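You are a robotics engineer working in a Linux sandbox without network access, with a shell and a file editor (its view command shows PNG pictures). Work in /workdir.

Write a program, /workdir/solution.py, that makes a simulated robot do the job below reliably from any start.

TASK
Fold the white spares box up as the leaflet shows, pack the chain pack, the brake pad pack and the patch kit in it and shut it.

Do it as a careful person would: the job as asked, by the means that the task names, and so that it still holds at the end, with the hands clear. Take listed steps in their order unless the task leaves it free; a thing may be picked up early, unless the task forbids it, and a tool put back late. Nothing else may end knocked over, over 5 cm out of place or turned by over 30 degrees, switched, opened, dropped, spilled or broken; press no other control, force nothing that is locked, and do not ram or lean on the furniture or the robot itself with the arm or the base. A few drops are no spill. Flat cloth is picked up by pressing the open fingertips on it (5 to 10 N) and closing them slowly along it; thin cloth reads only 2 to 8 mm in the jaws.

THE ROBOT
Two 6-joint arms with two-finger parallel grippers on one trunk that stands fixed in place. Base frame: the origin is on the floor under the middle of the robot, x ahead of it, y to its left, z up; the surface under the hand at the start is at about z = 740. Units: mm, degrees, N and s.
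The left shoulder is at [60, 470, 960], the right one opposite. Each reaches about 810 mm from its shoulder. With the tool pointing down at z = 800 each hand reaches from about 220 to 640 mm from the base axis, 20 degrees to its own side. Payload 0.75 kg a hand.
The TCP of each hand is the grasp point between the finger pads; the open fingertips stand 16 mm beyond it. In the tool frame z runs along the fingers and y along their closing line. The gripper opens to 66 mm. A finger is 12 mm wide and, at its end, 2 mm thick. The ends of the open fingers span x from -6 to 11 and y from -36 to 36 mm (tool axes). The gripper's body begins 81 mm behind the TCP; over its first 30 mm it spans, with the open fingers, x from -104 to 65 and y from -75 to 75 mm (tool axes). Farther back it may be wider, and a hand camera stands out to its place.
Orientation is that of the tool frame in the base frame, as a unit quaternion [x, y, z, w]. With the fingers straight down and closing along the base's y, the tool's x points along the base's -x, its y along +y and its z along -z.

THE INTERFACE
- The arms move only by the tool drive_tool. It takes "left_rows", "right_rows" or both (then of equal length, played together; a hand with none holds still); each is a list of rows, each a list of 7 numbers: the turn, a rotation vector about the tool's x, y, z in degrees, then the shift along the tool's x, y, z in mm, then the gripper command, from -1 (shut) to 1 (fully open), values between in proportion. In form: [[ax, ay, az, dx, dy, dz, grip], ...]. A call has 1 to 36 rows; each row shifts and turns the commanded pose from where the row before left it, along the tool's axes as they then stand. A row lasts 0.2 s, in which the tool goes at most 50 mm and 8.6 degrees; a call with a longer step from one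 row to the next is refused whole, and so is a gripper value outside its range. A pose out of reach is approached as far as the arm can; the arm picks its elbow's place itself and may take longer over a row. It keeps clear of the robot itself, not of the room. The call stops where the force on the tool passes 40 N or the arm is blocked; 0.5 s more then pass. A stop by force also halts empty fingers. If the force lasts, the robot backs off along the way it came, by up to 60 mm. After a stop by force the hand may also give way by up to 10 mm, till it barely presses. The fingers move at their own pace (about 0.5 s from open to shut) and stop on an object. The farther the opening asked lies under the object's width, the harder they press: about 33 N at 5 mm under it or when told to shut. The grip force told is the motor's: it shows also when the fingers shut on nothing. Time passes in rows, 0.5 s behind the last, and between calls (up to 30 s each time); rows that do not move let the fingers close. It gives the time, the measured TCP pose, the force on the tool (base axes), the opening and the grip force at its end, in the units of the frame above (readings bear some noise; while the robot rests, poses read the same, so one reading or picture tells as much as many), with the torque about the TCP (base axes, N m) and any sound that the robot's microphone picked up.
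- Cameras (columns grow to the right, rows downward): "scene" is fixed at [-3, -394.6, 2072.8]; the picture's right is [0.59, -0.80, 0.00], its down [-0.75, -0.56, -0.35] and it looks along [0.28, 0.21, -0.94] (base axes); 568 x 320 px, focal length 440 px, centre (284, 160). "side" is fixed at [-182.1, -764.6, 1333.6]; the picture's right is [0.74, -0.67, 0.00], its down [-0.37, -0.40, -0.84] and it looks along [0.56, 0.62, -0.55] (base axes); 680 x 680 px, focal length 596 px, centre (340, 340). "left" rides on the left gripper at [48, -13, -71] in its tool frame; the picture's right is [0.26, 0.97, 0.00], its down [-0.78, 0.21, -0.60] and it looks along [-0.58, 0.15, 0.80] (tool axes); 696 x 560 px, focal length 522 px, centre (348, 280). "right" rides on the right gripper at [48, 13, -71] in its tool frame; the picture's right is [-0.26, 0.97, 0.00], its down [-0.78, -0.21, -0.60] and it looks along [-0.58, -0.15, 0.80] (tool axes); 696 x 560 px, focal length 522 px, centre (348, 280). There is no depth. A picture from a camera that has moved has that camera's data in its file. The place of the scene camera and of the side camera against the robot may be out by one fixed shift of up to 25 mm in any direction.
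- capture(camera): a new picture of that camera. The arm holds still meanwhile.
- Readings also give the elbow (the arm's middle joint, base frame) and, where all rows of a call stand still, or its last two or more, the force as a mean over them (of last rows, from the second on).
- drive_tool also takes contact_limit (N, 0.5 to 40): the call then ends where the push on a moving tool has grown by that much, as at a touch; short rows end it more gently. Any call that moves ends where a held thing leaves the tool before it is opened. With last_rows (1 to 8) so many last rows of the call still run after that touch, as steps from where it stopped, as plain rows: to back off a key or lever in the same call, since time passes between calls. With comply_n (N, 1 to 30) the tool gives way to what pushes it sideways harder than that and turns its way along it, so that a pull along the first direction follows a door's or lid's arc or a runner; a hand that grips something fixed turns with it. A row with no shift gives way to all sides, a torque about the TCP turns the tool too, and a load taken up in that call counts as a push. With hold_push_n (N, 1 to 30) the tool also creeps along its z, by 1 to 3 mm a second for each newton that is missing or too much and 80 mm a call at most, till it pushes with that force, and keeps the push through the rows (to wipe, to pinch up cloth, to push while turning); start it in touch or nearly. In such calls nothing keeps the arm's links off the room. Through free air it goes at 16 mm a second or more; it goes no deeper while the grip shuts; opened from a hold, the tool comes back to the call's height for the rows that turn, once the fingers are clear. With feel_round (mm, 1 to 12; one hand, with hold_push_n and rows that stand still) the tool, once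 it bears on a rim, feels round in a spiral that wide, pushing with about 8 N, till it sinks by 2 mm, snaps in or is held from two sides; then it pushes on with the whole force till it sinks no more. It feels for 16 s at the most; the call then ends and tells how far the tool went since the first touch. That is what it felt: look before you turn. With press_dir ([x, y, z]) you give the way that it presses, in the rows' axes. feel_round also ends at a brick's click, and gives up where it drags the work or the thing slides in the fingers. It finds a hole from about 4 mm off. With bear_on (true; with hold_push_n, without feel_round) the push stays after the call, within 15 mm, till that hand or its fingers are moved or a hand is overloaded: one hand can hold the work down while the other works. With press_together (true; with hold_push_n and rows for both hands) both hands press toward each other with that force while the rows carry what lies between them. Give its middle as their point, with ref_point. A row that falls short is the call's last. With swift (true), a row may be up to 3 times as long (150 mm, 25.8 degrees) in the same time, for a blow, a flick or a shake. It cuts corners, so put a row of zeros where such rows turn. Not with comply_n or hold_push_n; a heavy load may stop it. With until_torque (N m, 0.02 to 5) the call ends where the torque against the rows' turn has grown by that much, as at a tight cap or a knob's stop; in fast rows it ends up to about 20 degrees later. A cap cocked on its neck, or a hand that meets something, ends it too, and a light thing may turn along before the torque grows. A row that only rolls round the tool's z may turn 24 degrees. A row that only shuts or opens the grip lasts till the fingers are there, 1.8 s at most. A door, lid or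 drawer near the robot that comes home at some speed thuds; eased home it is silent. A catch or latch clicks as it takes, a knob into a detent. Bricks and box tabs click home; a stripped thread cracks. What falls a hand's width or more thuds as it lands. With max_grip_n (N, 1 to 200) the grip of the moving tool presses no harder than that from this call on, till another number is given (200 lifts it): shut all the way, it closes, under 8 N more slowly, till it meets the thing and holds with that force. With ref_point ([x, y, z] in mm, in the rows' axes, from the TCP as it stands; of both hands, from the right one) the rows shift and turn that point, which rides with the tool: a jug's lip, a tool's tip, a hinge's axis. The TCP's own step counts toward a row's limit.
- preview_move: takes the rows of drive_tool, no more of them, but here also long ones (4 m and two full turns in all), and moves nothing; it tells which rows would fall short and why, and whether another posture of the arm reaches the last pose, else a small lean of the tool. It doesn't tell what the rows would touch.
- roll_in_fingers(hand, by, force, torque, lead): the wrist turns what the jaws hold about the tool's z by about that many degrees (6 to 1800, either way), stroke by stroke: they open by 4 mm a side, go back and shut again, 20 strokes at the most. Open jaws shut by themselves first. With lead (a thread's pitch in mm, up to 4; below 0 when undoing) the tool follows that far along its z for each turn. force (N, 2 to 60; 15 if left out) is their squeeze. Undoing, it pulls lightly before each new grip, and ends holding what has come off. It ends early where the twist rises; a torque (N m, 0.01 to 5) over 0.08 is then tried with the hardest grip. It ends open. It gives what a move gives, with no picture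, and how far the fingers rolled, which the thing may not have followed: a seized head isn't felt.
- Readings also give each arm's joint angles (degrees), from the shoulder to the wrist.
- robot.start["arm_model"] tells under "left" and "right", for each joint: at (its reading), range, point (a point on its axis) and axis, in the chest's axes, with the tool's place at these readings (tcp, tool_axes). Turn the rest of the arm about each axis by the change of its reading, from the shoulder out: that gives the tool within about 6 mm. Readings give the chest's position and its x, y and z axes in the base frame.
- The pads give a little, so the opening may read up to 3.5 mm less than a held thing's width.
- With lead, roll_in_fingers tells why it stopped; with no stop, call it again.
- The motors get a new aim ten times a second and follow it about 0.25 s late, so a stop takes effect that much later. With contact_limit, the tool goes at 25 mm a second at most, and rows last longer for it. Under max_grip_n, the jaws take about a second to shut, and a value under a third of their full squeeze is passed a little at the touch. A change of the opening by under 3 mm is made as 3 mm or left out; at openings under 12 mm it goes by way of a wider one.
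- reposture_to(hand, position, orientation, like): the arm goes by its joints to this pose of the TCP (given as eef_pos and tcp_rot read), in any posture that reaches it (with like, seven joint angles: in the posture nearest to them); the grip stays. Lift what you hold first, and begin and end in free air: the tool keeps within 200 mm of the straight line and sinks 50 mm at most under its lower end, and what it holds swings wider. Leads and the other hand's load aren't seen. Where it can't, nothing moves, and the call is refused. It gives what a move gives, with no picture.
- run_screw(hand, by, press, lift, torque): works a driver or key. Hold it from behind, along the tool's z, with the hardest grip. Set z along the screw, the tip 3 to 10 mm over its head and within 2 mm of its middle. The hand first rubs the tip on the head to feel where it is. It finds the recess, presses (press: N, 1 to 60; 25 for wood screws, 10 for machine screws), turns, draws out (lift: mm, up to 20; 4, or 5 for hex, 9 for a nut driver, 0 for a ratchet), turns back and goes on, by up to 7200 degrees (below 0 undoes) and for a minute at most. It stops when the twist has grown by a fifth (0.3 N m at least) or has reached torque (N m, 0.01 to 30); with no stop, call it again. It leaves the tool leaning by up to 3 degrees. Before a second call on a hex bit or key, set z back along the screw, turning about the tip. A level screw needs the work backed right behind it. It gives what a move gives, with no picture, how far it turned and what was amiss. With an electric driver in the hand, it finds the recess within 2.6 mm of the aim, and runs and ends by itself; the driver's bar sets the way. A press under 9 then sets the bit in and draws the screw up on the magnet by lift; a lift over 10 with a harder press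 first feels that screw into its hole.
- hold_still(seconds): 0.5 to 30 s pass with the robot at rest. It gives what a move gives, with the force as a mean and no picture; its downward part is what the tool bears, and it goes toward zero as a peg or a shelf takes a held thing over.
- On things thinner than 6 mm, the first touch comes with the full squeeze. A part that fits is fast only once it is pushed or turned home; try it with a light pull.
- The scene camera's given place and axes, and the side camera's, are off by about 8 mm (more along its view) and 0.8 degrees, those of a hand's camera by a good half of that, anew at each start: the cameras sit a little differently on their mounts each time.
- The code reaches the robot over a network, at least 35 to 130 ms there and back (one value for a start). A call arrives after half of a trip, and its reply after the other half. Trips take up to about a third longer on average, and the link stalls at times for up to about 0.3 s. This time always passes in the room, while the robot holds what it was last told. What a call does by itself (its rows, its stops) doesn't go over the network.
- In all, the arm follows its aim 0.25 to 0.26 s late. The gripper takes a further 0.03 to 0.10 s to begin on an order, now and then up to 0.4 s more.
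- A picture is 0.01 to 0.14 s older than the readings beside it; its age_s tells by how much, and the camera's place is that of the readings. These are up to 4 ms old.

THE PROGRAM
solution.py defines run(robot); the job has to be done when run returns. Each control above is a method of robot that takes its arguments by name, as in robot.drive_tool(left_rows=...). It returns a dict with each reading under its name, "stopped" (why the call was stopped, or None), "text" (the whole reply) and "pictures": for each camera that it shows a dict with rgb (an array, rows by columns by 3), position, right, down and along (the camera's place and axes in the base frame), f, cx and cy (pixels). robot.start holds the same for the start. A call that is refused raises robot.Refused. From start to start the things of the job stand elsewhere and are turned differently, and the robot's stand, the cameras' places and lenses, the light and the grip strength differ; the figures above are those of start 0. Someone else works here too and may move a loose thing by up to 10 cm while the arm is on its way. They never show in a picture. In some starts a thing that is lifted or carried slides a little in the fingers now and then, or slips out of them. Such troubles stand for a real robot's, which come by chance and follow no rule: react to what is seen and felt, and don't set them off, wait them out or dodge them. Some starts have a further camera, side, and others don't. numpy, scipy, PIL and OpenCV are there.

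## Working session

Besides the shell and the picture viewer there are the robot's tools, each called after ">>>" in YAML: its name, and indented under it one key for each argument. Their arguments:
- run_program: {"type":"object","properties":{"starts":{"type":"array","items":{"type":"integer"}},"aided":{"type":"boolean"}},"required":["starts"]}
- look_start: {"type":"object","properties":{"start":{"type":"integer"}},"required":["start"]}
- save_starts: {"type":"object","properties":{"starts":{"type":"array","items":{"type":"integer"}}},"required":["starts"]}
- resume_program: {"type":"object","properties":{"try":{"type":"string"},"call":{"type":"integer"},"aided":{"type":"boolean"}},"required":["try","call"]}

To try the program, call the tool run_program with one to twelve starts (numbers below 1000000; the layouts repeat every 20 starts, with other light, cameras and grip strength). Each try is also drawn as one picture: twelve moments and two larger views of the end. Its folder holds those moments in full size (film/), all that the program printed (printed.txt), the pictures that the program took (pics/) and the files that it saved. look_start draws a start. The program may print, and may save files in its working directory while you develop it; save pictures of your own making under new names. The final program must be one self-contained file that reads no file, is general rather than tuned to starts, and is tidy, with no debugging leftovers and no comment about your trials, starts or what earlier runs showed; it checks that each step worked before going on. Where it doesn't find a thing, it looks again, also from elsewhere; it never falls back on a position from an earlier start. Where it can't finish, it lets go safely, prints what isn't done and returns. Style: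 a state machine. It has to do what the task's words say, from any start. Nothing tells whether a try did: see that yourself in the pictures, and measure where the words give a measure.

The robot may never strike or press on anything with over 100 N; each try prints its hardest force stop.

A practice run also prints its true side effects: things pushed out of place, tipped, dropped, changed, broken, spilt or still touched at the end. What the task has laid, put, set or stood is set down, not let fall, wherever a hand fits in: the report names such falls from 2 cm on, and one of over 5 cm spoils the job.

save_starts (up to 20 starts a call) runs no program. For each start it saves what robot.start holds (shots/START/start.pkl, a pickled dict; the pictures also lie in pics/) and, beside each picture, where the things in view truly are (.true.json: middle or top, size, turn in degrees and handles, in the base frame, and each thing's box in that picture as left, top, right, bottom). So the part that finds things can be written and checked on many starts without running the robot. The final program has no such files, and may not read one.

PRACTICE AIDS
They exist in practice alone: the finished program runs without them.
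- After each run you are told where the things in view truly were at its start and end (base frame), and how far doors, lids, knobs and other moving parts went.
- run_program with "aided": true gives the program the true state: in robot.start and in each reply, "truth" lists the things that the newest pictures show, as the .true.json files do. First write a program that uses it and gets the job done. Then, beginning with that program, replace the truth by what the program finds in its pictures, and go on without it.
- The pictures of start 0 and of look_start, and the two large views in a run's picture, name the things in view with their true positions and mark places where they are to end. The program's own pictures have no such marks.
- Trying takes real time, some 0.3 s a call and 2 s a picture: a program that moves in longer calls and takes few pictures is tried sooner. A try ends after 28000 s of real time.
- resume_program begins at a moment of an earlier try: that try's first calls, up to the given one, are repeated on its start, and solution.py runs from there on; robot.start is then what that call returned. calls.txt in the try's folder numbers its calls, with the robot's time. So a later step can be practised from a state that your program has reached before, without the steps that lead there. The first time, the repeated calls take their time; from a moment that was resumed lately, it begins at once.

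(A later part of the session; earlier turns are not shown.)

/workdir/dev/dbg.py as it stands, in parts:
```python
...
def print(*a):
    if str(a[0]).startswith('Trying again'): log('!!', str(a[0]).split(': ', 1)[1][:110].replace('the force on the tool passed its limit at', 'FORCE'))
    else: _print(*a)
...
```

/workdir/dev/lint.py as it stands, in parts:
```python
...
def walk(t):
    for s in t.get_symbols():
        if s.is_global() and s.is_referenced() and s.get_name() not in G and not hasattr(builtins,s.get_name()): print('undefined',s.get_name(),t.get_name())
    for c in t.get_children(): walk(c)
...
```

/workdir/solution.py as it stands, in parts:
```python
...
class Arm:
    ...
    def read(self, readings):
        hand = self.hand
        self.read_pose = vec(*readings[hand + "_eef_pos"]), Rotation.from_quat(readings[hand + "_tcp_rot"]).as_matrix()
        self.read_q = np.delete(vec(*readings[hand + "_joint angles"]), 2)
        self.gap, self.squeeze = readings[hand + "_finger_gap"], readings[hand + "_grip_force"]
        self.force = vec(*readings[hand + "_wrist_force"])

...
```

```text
truly, at the start (base frame, mm): white spares box middle [368.0, -256.0, 741.0], turned 165.0 degrees; chain pack middle [477.0, 79.0, 759.0], turned -111.0 degrees; white spares box inside top [368.0, -258.0, 743.0], turned 165.0 degrees; brake pad pack middle [396.0, 113.0, 758.0], turned -114.0 degrees; patch kit middle [317.0, 145.0, 758.0], turned -118.0 degrees; spares board middle [396.0, 113.0, 744.0], turned -112.0 degrees; white spares box front wall middle [396.0, -152.0, 741.0], turned to -0.0 degrees (shut 90.0, open 0.0); white spares box wall top middle [404.0, -123.0, 741.0], turned to -0.0 degrees (shut 90.0, open 0.0); white spares box inner wall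 middle [412.0, -94.0, 741.0], turned to -0.0 degrees (shut 90.0, open 0.0); white spares box right front ear middle [277.0, -121.0, 741.0], turned to -0.0 degrees (shut 90.0, open 0.0); white spares box right side middle [249.0, -224.0, 741.0], turned to 0.0 degrees (shut 90.0, open 0.0); white spares box left front ear middle [515.0, -184.0, 741.0], turned to -0.0 degrees (shut 90.0, open 0.0); white spares box left side middle [487.0, -288.0, 741.0], turned to 0.0 degrees (shut 90.0, open 0.0); white spares box back wall middle [340.0, -361.0, 741.0], turned to -0.0 degrees (shut 90.0, open 0.0); white spares box right back ear middle [222.0, -328.0, 741.0], turned to 0.0 degrees (shut 90.0, open 0.0); white spares box left back ear middle [459.0, -392.0, 741.0], turned to 0.0 degrees (shut 90.0, open 0.0)
truly, at the end (base frame, mm): white spares box middle [348.0, -105.0, 741.0], turned 176.0 degrees; chain pack middle [406.0, -108.0, 753.0], turned -95.0 degrees; white spares box inside top [348.0, -106.0, 743.0], turned 176.0 degrees; brake pad pack middle [296.0, -93.0, 752.0], turned -92.0 degrees; patch kit middle [350.0, -96.0, 752.0], turned -94.0 degrees; white spares box back wall middle [343.0, -187.0, 768.0], turned to 87.9 degrees (shut 90.0, open 0.0); white spares box right back ear middle [276.0, -178.0, 768.0], turned to 91.4 degrees (shut 90.0, open 0.0); white spares box left back ear middle [410.0, -187.0, 768.0], turned to 91.4 degrees (shut 90.0, open 0.0); spares board middle [396.0, 113.0, 744.0], turned -112.0 degrees; white spares box lid middle [348.0, -112.0, 793.0], turned to 92.9 degrees (shut 90.0, open 0.0); white spares box wall top middle [353.0, -26.0, 795.0], turned to 85.9 degrees (shut 90.0, open 0.0); white spares box right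 lid wing middle [258.0, -103.0, 773.0], turned to 94.5 degrees (shut 90.0, open 0.0); white spares box right front ear middle [286.0, -22.0, 768.0], turned to 89.6 degrees (shut 90.0, open 0.0); white spares box right side middle [252.0, -98.0, 768.0], turned to 89.7 degrees (shut 90.0, open 0.0); white spares box front wall middle [353.0, -23.0, 768.0], turned to 89.5 degrees (shut 90.0, open 0.0); white spares box left lid wing middle [439.0, -115.0, 773.0], turned to 92.5 degrees (shut 90.0, open 0.0)
truly, parts that move: white spares box front wall turns from 90 (shut) to 0 (open) degrees: -0 at the start, -1.2 to 90.5 on the way, 89.5 at the end; white spares box wall top turns from 90 (shut) to 0 (open) degrees: -0 at the start, -0 to 134.3 on the way, 85.9 at the end; white spares box inner wall turns from 90 (shut) to 0 (open) degrees: -0 at the start, -0.1 to 106 on the way, 93.4 at the end; white spares box right front ear turns from 90 (shut) to 0 (open) degrees: -0 at the start, -17.1 to 150.1 on the way, 89.6 at the end; white spares box right side turns from 90 (shut) to 0 (open) degrees: 0 at the start, 0 to 143.8 on the way, 89.7 at the end; white spares box left front ear turns from 90 (shut) to 0 (open) degrees: -0 at the start, -27.8 to 149.7 on the way, 89.6 at the end; white spares box left side turns from 90 (shut) to 0 (open) degrees: 0 at the start, 0 to 148.1 on the way, 89.7 at the end; white spares box back wall turns from 90 (shut) to 0 (open) degrees: -0 at the start, -0.8 to 90.5 on the way, 87.9 at the end
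The box is folded, packed and shut.

start 276: the program ran to its end; ended at 1378 s after 574 calls; force stops 1, the hardest at 40 N; side effects: none; picture: runs/140_start276/film.png
truly, at the start (base frame, mm): white spares box middle [375.0, -236.0, 741.0], turned -178.0 degrees; chain pack middle [466.0, 63.0, 759.0], turned -94.0 degrees; white spares box inside top [375.0, -237.0, 743.0], turned -178.0 degrees; brake pad pack middle [379.0, 71.0, 758.0], turned -97.0 degrees; patch kit middle [294.0, 79.0, 758.0], turned -101.0 degrees; white spares box back wall middle [379.0, -344.0, 741.0], turned to -0.0 degrees (shut 90.0, open 0.0); white spares box left side middle [498.0, -231.0, 741.0], turned to 0.0 degrees (shut 90.0, open 0.0); white spares box front wall middle [371.0, -128.0, 741.0], turned to -0.0 degrees (shut 90.0, open 0.0); white spares box left back ear middle [502.0, -338.0, 741.0], turned to 0.0 degrees (shut 90.0, open 0.0); white spares box right side middle [252.0, -240.0, 741.0], turned to 0.0 degrees (shut 90.0, open 0.0); white spares box wall top middle [370.0, -98.0, 741.0], turned to -0.0 degrees (shut 90.0, open 0.0); white spares box left front ear middle [494.0, -124.0, 741.0], turned to -0.0 degrees (shut 90.0, open 0.0); white spares box right back ear middle [256.0, -348.0, 741.0], turned to 0.0 degrees (shut 90.0, open 0.0); white spares box inner wall middle [368.0, -68.0, 741.0], turned to -0.0 degrees (shut 90.0, open 0.0); white spares box lid middle [383.0, -447.0, 741.0], turned to 0.0 degrees (shut 90.0, open 0.0); white spares box right front ear middle [248.0, -133.0, 741.0], turned to -0.0 degrees (shut 90.0, open 0.0)
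truly, at the end (base frame, mm): white spares box middle [339.0, -105.0, 741.0], turned 176.0 degrees; chain pack middle [393.0, -109.0, 753.0], turned -94.0 degrees; white spares box inside top [339.0, -107.0, 743.0], turned 176.0 degrees; brake pad pack middle [284.0, -93.0, 752.0], turned -92.0 degrees; patch kit middle [338.0, -95.0, 752.0], turned -95.0 degrees; white spares box back wall middle [334.0, -187.0, 768.0], turned to 87.8 degrees (shut 90.0, open 0.0); white spares box right back ear middle [267.0, -179.0, 768.0], turned to 89.5 degrees (shut 90.0, open 0.0); white spares box left back ear middle [401.0, -187.0, 768.0], turned to 89.5 degrees (shut 90.0, open 0.0); white spares box lid middle [339.0, -112.0, 791.0], turned to 94.7 degrees (shut 90.0, open 0.0); spares board middle [379.0, 71.0, 744.0], turned -95.0 degrees; white spares box right lid wing middle [248.0, -103.0, 771.0], turned to 92.3 degrees (shut 90.0, open 0.0); white spares box wall top middle [345.0, -26.0, 795.0], turned to 88.2 degrees (shut 90.0, open 0.0); white spares box right side middle [243.0, -99.0, 768.0], turned to 89.7 degrees (shut 90.0, open 0.0); white spares box left lid wing middle [430.0, -115.0, 771.0], turned to 93.3 degrees (shut 90.0, open 0.0); white spares box right front ear middle [277.0, -22.0, 768.0], turned to 89.6 degrees (shut 90.0, open 0.0); white spares box left side middle [436.0, -111.0, 768.0], turned to 90.0 degrees (shut 90.0, open 0.0)
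truly, parts that move: white spares box back wall turns from 90 (shut) to 0 (open) degrees: -0 at the start, -0.6 to 90.5 on the way, 87.8 at the end; white spares box left side turns from 90 (shut) to 0 (open) degrees: 0 at the start, 0 to 150.5 on the way, 90 at the end; white spares box front wall turns from 90 (shut) to 0 (open) degrees: -0 at the start, -1.8 to 90.5 on the way, 89.5 at the end; white spares box left back ear turns from 90 (shut) to 0 (open) degrees: 0 at the start, -37.6 to 158.8 on the way, 89.5 at the end; white spares box right side turns from 90 (shut) to 0 (open) degrees: 0 at the start, 0 to 146.7 on the way, 89.7 at the end; white spares box wall top turns from 90 (shut) to 0 (open) degrees: -0 at the start, -0.1 to 130 on the way, 88.2 at the end; white spares box left front ear turns from 90 (shut) to 0 (open) degrees: -0 at the start, -37.2 to 151.6 on the way, 89.6 at the end; white spares box right back ear turns from 90 (shut) to 0 (open) degrees: 0 at the start, -24.9 to 157.9 on the way, 89.5 at the end
The box is folded, packed and shut.

start 277: the program ran to its end; ended at 1380 s after 609 calls; force stops 0; side effects: none; picture: runs/140_start277/film.png
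truly, at the start (base frame, mm): white spares box middle [432.0, -261.0, 741.0], turned 163.0 degrees; chain pack middle [490.0, 93.0, 759.0], turned -96.0 degrees; white spares box inside top [432.0, -262.0, 743.0], turned 163.0 degrees; brake pad pack middle [403.0, 105.0, 758.0], turned -100.0 degrees; patch kit middle [319.0, 116.0, 758.0], turned -103.0 degrees; spares board middle [403.0, 105.0, 744.0], turned -98.0 degrees; white spares box right front ear middle [347.0, -121.0, 741.0], turned to -0.0 degrees (shut 90.0, open 0.0); white spares box right side middle [315.0, -224.0, 741.0], turned to 0.0 degrees (shut 90.0, open 0.0); white spares box inner wall middle [482.0, -101.0, 741.0], turned to -0.0 degrees (shut 90.0, open 0.0); white spares box wall top middle [474.0, -129.0, 741.0], turned to -0.0 degrees (shut 90.0, open 0.0); white spares box front wall middle [465.0, -157.0, 741.0], turned to -0.0 degrees (shut 90.0, open 0.0); white spares box right back ear middle [283.0, -327.0, 741.0], turned to 0.0 degrees (shut 90.0, open 0.0); white spares box back wall middle [400.0, -364.0, 741.0], turned to -0.0 degrees (shut 90.0, open 0.0)
truly, at the end (base frame, mm): white spares box middle [346.0, -110.0, 741.0], turned 177.0 degrees; chain pack middle [405.0, -120.0, 753.0], turned -95.0 degrees; white spares box inside top [346.0, -112.0, 743.0], turned 177.0 degrees; brake pad pack middle [293.0, -106.0, 752.0], turned -93.0 degrees; patch kit middle [348.0, -106.0, 752.0], turned -92.0 degrees; white spares box back wall middle [342.0, -193.0, 768.0], turned to 87.8 degrees (shut 90.0, open 0.0); white spares box right back ear middle [275.0, -186.0, 768.0], turned to 89.5 degrees (shut 90.0, open 0.0); white spares box left back ear middle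 [409.0, -192.0, 768.0], turned to 89.5 degrees (shut 90.0, open 0.0); white spares box lid middle [345.0, -118.0, 791.0], turned to 94.7 degrees (shut 90.0, open 0.0); spares board middle [403.0, 105.0, 744.0], turned -98.0 degrees; white spares box wall top middle [349.0, -32.0, 795.0], turned to 83.7 degrees (shut 90.0, open 0.0); white spares box right lid wing middle [254.0, -111.0, 771.0], turned to 90.7 degrees (shut 90.0, open 0.0); white spares box right side middle [249.0, -106.0, 768.0], turned to 89.7 degrees (shut 90.0, open 0.0); white spares box right front ear middle [282.0, -29.0, 768.0], turned to 89.6 degrees (shut 90.0, open 0.0); white spares box front wall middle [350.0, -29.0, 768.0], turned to 89.5 degrees (shut 90.0, open 0.0); white spares box left lid wing middle [437.0, -119.0, 771.0], turned to 90.5 degrees (shut 90.0, open 0.0)
truly, parts that move: white spares box right front ear turns from 90 (shut) to 0 (open) degrees: -0 at the start, -28.7 to 150 on the way, 89.6 at the end; white spares box right side turns from 90 (shut) to 0 (open) degrees: 0 at the start, 0 to 148.4 on the way, 89.7 at the end; white spares box inner wall turns from 90 (shut) to 0 (open) degrees: -0 at the start, -0 to 107.5 on the way, 95.5 at the end; white spares box wall top turns from 90 (shut) to 0 (open) degrees: -0 at the start, -0.1 to 132.4 on the way, 83.7 at the end; white spares box front wall turns from 90 (shut) to 0 (open) degrees: -0 at the start, -1.7 to 90.5 on the way, 89.5 at the end; white spares box right back ear turns from 90 (shut) to 0 (open) degrees: 0 at the start, -29.1 to 157.6 on the way, 89.5 at the end; white spares box back wall turns from 90 (shut) to 0 (open) degrees: -0 at the start, -1.1 to 90.6 on the way, 87.8 at the end;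 white spares box lid turns from 90 (shut) to 0 (open) degrees: 0 at the start, -0.4 to 94.7 on the way, 94.7 at the end
Trying again to pack the three spares: the chain pack is not squarely between the fingers
The box is folded, packed and shut.

start 278: the program ran to its end; ended at 1362 s after 576 calls; force stops 0; side effects: none; picture: runs/140_start278/film.png
truly, at the start (base frame, mm): white spares box middle [369.0, -249.0, 741.0], turned 179.0 degrees; chain pack middle [494.0, 96.0, 759.0], turned -82.0 degrees; white spares box inside top [369.0, -250.0, 743.0], turned 179.0 degrees; brake pad pack middle [406.0, 86.0, 758.0], turned -86.0 degrees; patch kit middle [322.0, 77.0, 758.0], turned -89.0 degrees; spares board middle [406.0, 86.0, 744.0], turned -84.0 degrees; white spares box inner wall middle [371.0, -81.0, 741.0], turned to -0.0 degrees (shut 90.0, open 0.0); white spares box wall top middle [371.0, -110.0, 741.0], turned to -0.0 degrees (shut 90.0, open 0.0); white spares box front wall middle [371.0, -140.0, 741.0], turned to -0.0 degrees (shut 90.0, open 0.0); white spares box right front ear middle [248.0, -140.0, 741.0], turned to -0.0 degrees (shut 90.0, open 0.0); white spares box right side middle [246.0, -247.0, 741.0], turned to 0.0 degrees (shut 90.0, open 0.0); white spares box left front ear middle [494.0, -142.0, 741.0], turned to -0.0 degrees (shut 90.0, open 0.0); white spares box right back ear middle [245.0, -355.0, 741.0], turned to 0.0 degrees (shut 90.0, open 0.0); white spares box back wall middle [368.0, -357.0, 741.0], turned to -0.0 degrees (shut 90.0, open 0.0); white spares box left side middle [493.0, -250.0, 741.0], turned to 0.0 degrees (shut 90.0, open 0.0); white spares box left back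 ear middle [491.0, -357.0, 741.0], turned to 0.0 degrees (shut 90.0, open 0.0)
truly, at the end (base frame, mm): white spares box middle [347.0, -113.0, 741.0], turned 177.0 degrees; chain pack middle [401.0, -112.0, 753.0], turned -93.0 degrees; white spares box inside top [347.0, -115.0, 743.0], turned 177.0 degrees; brake pad pack middle [292.0, -99.0, 752.0], turned -93.0 degrees; patch kit middle [344.0, -104.0, 752.0], turned -94.0 degrees; white spares box back wall middle [343.0, -196.0, 768.0], turned to 87.8 degrees (shut 90.0, open 0.0); white spares box right back ear middle [276.0, -188.0, 768.0], turned to 89.9 degrees (shut 90.0, open 0.0); white spares box left back ear middle [410.0, -195.0, 768.0], turned to 89.8 degrees (shut 90.0, open 0.0); white spares box lid middle [347.0, -120.0, 792.0], turned to 94.0 degrees (shut 90.0, open 0.0); spares board middle [406.0, 86.0, 744.0], turned -84.0 degrees; white spares box wall top middle [352.0, -35.0, 795.0], turned to 89.7 degrees (shut 90.0, open 0.0); white spares box right lid wing middle [256.0, -113.0, 772.0], turned to 92.6 degrees (shut 90.0, open 0.0); white spares box right side middle [251.0, -108.0, 768.0], turned to 89.7 degrees (shut 90.0, open 0.0); white spares box right front ear middle [284.0, -31.0, 768.0], turned to 89.6 degrees (shut 90.0, open 0.0); white spares box left lid wing middle [438.0, -123.0, 772.0], turned to 93.0 degrees (shut 90.0, open 0.0); white spares box front wall middle [352.0, -32.0, 768.0], turned to 89.5 degrees (shut 90.0, open 0.0)
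truly, parts that move: white spares box inner wall turns from 90 (shut) to 0 (open) degrees: -0 at the start, -0 to 101.2 on the way, 89.6 at the end; white spares box wall top turns from 90 (shut) to 0 (open) degrees: -0 at the start, -0.1 to 135.9 on the way, 89.7 at the end; white spares box front wall turns from 90 (shut) to 0 (open) degrees: -0 at the start, -1.8 to 90.5 on the way, 89.5 at the end; white spares box right front ear turns from 90 (shut) to 0 (open) degrees: -0 at the start, -19.7 to 150.4 on the way, 89.6 at the end; white spares box right side turns from 90 (shut) to 0 (open) degrees: 0 at the start, 0 to 144.9 on the way, 89.7 at the end; white spares box left front ear turns from 90 (shut) to 0 (open) degrees: -0 at the start, -24.5 to 150.3 on the way, 89.6 at the end; white spares box right back ear turns from 90 (shut) to 0 (open) degrees: 0 at the start, -20 to 157.8 on the way, 89.9 at the end; white spares box back wall turns from 90 (shut) to 0 (open) degrees: -0 at the start, -1.1 to 90.6 on the way, 87.8 at the end
The box is folded, packed and shut.

start 279: the program ran to its end; ended at 1365 s after 596 calls; force stops 0; side effects: none; picture: runs/140_start279/film.png
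truly, at the start (base frame, mm): white spares box middle [366.0, -223.0, 741.0], turned -180.0 degrees; chain pack middle [461.0, 97.0, 759.0], turned -106.0 degrees; white spares box inside top [366.0, -225.0, 743.0], turned -180.0 degrees; brake pad pack middle [377.0, 123.0, 758.0], turned -110.0 degrees; patch kit middle [296.0, 149.0, 758.0], turned -113.0 degrees; white spares box front wall middle [366.0, -115.0, 741.0], turned to -0.0 degrees (shut 90.0, open 0.0); white spares box back wall middle [366.0, -332.0, 741.0], turned to -0.0 degrees (shut 90.0, open 0.0); white spares box right side middle [243.0, -224.0, 741.0], turned to 0.0 degrees (shut 90.0, open 0.0); white spares box wall top middle [366.0, -85.0, 741.0], turned to -0.0 degrees (shut 90.0, open 0.0); white spares box left side middle [489.0, -223.0, 741.0], turned to 0.0 degrees (shut 90.0, open 0.0); white spares box right front ear middle [243.0, -116.0, 741.0], turned to -0.0 degrees (shut 90.0, open 0.0); white spares box inner wall middle [365.0, -56.0, 741.0], turned to -0.0 degrees (shut 90.0, open 0.0); white spares box left front ear middle [489.0, -116.0, 741.0], turned to -0.0 degrees (shut 90.0, open 0.0); white spares box right back ear middle [243.0, -331.0, 741.0], turned to 0.0 degrees (shut 90.0, open 0.0); white spares box left back ear middle [489.0, -331.0, 741.0], turned to 0.0 degrees (shut 90.0, open 0.0); spares board middle [377.0, 123.0, 744.0], turned -108.0 degrees
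truly, at the end (base frame, mm): white spares box middle [348.0, -119.0, 741.0], turned 178.0 degrees; chain pack middle [402.0, -120.0, 753.0], turned -93.0 degrees; white spares box inside top [348.0, -121.0, 743.0], turned 178.0 degrees; brake pad pack middle [293.0, -108.0, 752.0], turned -91.0 degrees; patch kit middle [346.0, -111.0, 752.0], turned -92.0 degrees; white spares box back wall middle [345.0, -202.0, 768.0], turned to 87.8 degrees (shut 90.0, open 0.0); white spares box right back ear middle [278.0, -195.0, 768.0], turned to 90.1 degrees (shut 90.0, open 0.0); spares board middle [377.0, 123.0, 744.0], turned -108.0 degrees; white spares box left back ear middle [413.0, -200.0, 768.0], turned to 90.1 degrees (shut 90.0, open 0.0); white spares box lid middle [348.0, -126.0, 792.0], turned to 93.8 degrees (shut 90.0, open 0.0); white spares box right lid wing middle [256.0, -120.0, 772.0], turned to 89.8 degrees (shut 90.0, open 0.0); white spares box right side middle [252.0, -116.0, 768.0], turned to 89.7 degrees (shut 90.0, open 0.0); white spares box wall top middle [351.0, -41.0, 795.0], turned to 84.2 degrees (shut 90.0, open 0.0); white spares box left lid wing middle [440.0, -127.0, 772.0], turned to 91.2 degrees (shut 90.0, open 0.0); white spares box left side middle [445.0, -123.0, 768.0], turned to 89.7 degrees (shut 90.0, open 0.0); white spares box right front ear middle [284.0, -39.0, 768.0], turned to 89.6 degrees (shut 90.0, open 0.0)
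truly, parts that move: white spares box front wall turns from 90 (shut) to 0 (open) degrees: -0 at the start, -3.1 to 90.7 on the way, 89.5 at the end; white spares box back wall turns from 90 (shut) to 0 (open) degrees: -0 at the start, -1.1 to 90.5 on the way, 87.8 at the end; white spares box right side turns from 90 (shut) to 0 (open) degrees: 0 at the start, 0 to 145.1 on the way, 89.7 at the end; white spares box wall top turns from 90 (shut) to 0 (open) degrees: -0 at the start, -0.1 to 132.2 on the way, 84.2 at the end; white spares box left side turns from 90 (shut) to 0 (open) degrees: 0 at the start, 0 to 146.8 on the way, 89.7 at the end; white spares box right front ear turns from 90 (shut) to 0 (open) degrees: -0 at the start, -20.4 to 150.3 on the way, 89.6 at the end; white spares box inner wall turns from 90 (shut) to 0 (open) degrees: -0 at the start, -0 to 105.1 on the way, 95 at the end; white spares box left front ear turns from 90 (shut) to 0 (open) degrees: -0 at the start, -24.8 to 150.5 on the way, 89.6 at the end
The box is folded, packed and shut.
```

```bash
cd /workdir; ls tmp | grep -i leaf
```

```text
(no output)
```

```bash
cd /workdir
python3 - <<'P'
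from PIL import Image, ImageDraw
import glob
W=Image.new('RGB',(5*320,2*440))
for i,s in enumerate(range(270,280)):
    d=f'/workdir/runs/140_start{s}'
    l=sorted(glob.glob(d+'/pics/*left*.png'))[-1]; r=sorted(glob.glob(d+'/film/*'))[-1]
    im=Image.open(l).convert('RGB').resize((320,258)); ImageDraw.Draw(im).text((4,4),f'{s}',fill=(255,255,0)); W.paste(im,((i%5)*320,(i//5)*440))
    im=Image.open(r).convert('RGB').resize((320,180)); W.paste(im,((i%5)*320,(i//5)*440+259))
W.save('/workdir/tmp/ends140.png')
P
ls runs/140_start270/film; ls tmp | head -80 | tr '\n' ' '
```

```text
00_0s.png
01_54s.png
02_95s.png
03_161s.png
04_227s.png
05_359s.png
06_510s.png
07_749s.png
08_877s.png
09_1085s.png
10_1217s.png
11_1389s.png
```

View /workdir/tmp/ends140.png

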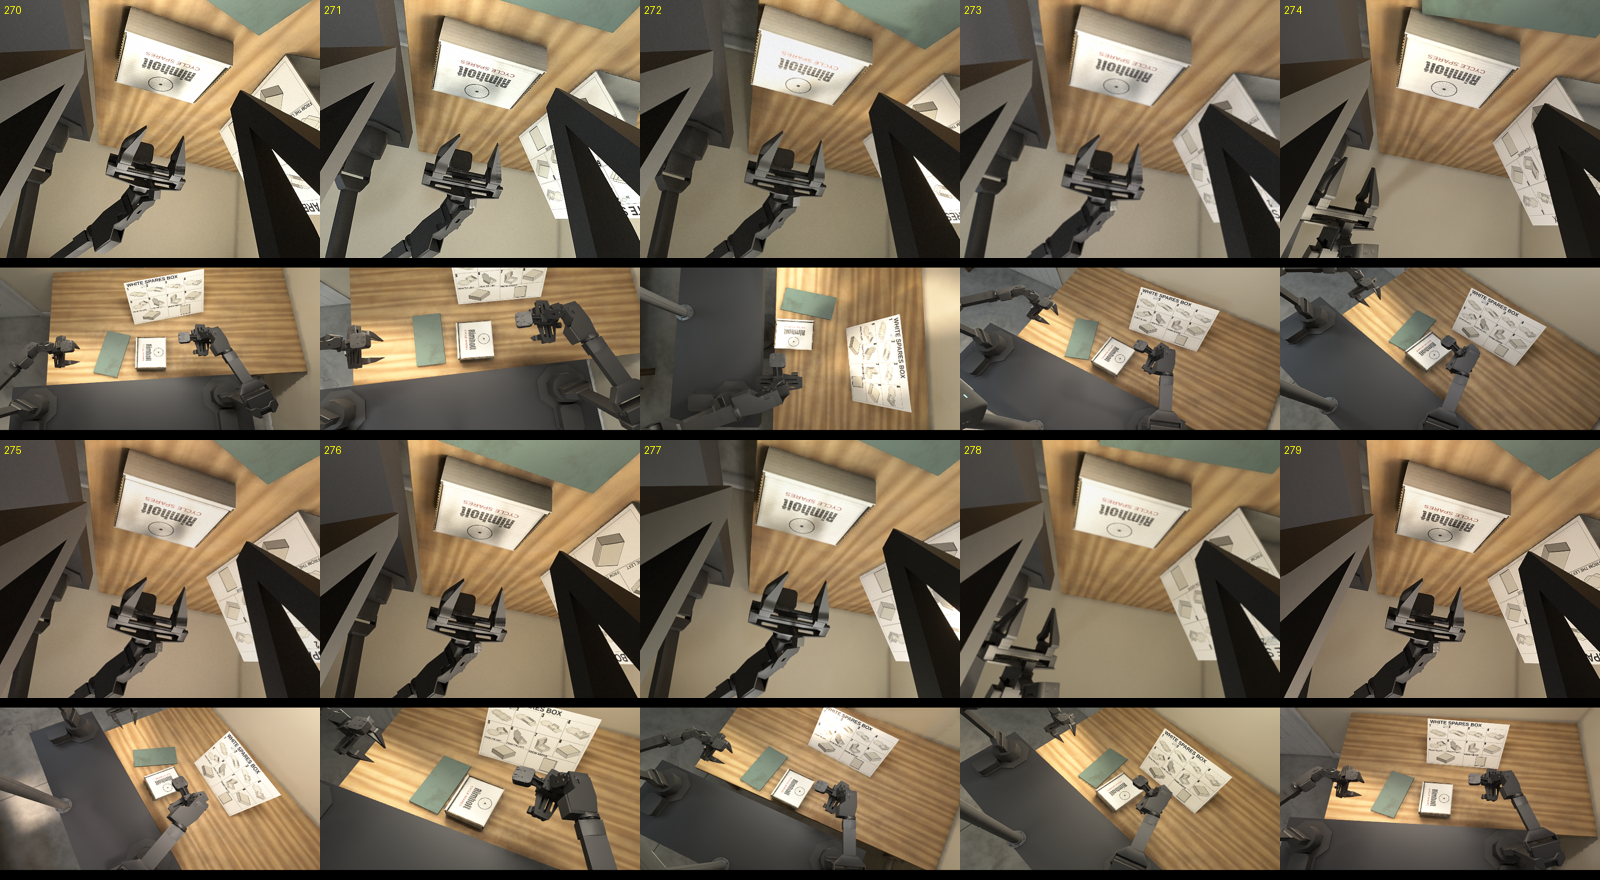

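```bash
cd /workdir && md5sum solution.py dev/final_v4.py.txt runs/139_start260/solution.py runs/140_start279/solution.py && sed -n 1,32p solution.py && echo ... && grep -n -i -E "\bopen\(|pickle|truth|\.json|\.png|imwrite|#dev|TODO|trial|start [0-9]|earlier|debug" solution.py; grep -n "print(" solution.py; python3 - <<'P'
import ast,re
src=open('/workdir/solution.py').read(); t=ast.parse(src)
names=[n.name for n in ast.walk(t) if isinstance(n,(ast.FunctionDef,ast.ClassDef))]
names+=[x.id for n in t.body if isinstance(n,ast.Assign) for tg in n.targets for x in ast.walk(tg) if isinstance(x,ast.Name)]
print('unused:',[n for n in set(names) if len(re.findall(r'\b'+n+r'\b',src))<2 and not n.startswith('__')])
P
cat runs/139_start26?/printed.txt runs/140_start27?/printed.txt | cut -c1-90 | sort | uniq -c
```

```text
c0701641b2f52900618d3c15878c48b2  solution.py
c0701641b2f52900618d3c15878c48b2  dev/final_v4.py.txt
c0701641b2f52900618d3c15878c48b2  runs/139_start260/solution.py
c0701641b2f52900618d3c15878c48b2  runs/140_start279/solution.py
"""Folds a roll-end mailer box from its flat blank, packs three spares in it and shuts it.

A hinged model of the blank is fitted to the edges in the pictures, together with the offsets of the arms' joints.
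Each crease is bent well past its right angle and held there, since card springs back. The state machine, Job,
checks the fitted box before each step and repeats what has not worked.
"""
import copy
import re
from collections import Counter
from itertools import product

import cv2
import numpy as np
from scipy.ndimage import map_coordinates
from scipy.spatial.transform import Rotation


# ---------------------------------------------------------------- geometry

def vec(*values):
    return np.array(values, float)


EX, EY, EZ = np.eye(3)
BENCH = 740.0


def unit(v):
    v = np.asarray(v, float)
    return v / np.maximum(np.linalg.norm(v, axis=-1, keepdims=True), 1e-9)


...
1932:                print(f"Trying again to {STEPS[self.state]}: {trouble}")
1938:            print("Not done:", "; ".join(list(STEPS.values())[list(STEPS).index(self.state):]) + ".")
1940:            print("The box is folded, packed and shut, but a tab of its front wall was not heard to click home.")
1942:            print("The box is folded, packed and shut.")
unused: []
     20 The box is folded, packed and shut.
      2 Trying again to fold the lid's wings: stopped in row 11 (right hand): the force on the too
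      1 Trying again to fold the side walls up: stopped in row 7 (right hand): the force on the to
      1 Trying again to pack the three spares: the chain pack is not squarely between the fingers
      1 Trying again to pack the three spares: the patch kit is not squarely between the fingers
```

```bash
cd /workdir; for d in runs/*_start*; do n=$(basename $d); if [ -f $d/solution.py ] && ! grep -q "development helpers" $d/solution.py; then echo "${n%%_*} $(md5sum < $d/solution.py | cut -c1-8)"; fi; done | sort | uniq -c | tail -22
```

```text
      1 014 32e8a370
      1 015 a43a64f9
      1 016 3c3e191e
      3 017 a72cb101
      2 018 185d6d60
      1 019 9fdecaf1
      1 020 20925582
      1 021 41ccb915
     10 111 68bf1ca3
     10 112 68bf1ca3
      1 114 ff150439
      1 115 ff150439
      1 116 ff150439
     10 122 cdca4a0d
      1 123 dbed58f3
      1 124 69ef7ac4
     10 130 8bce0bbe
      1 131 c7746637
      1 132 7a09d675
      1 133 7a09d675
     10 139 c0701641
     10 140 c0701641
```

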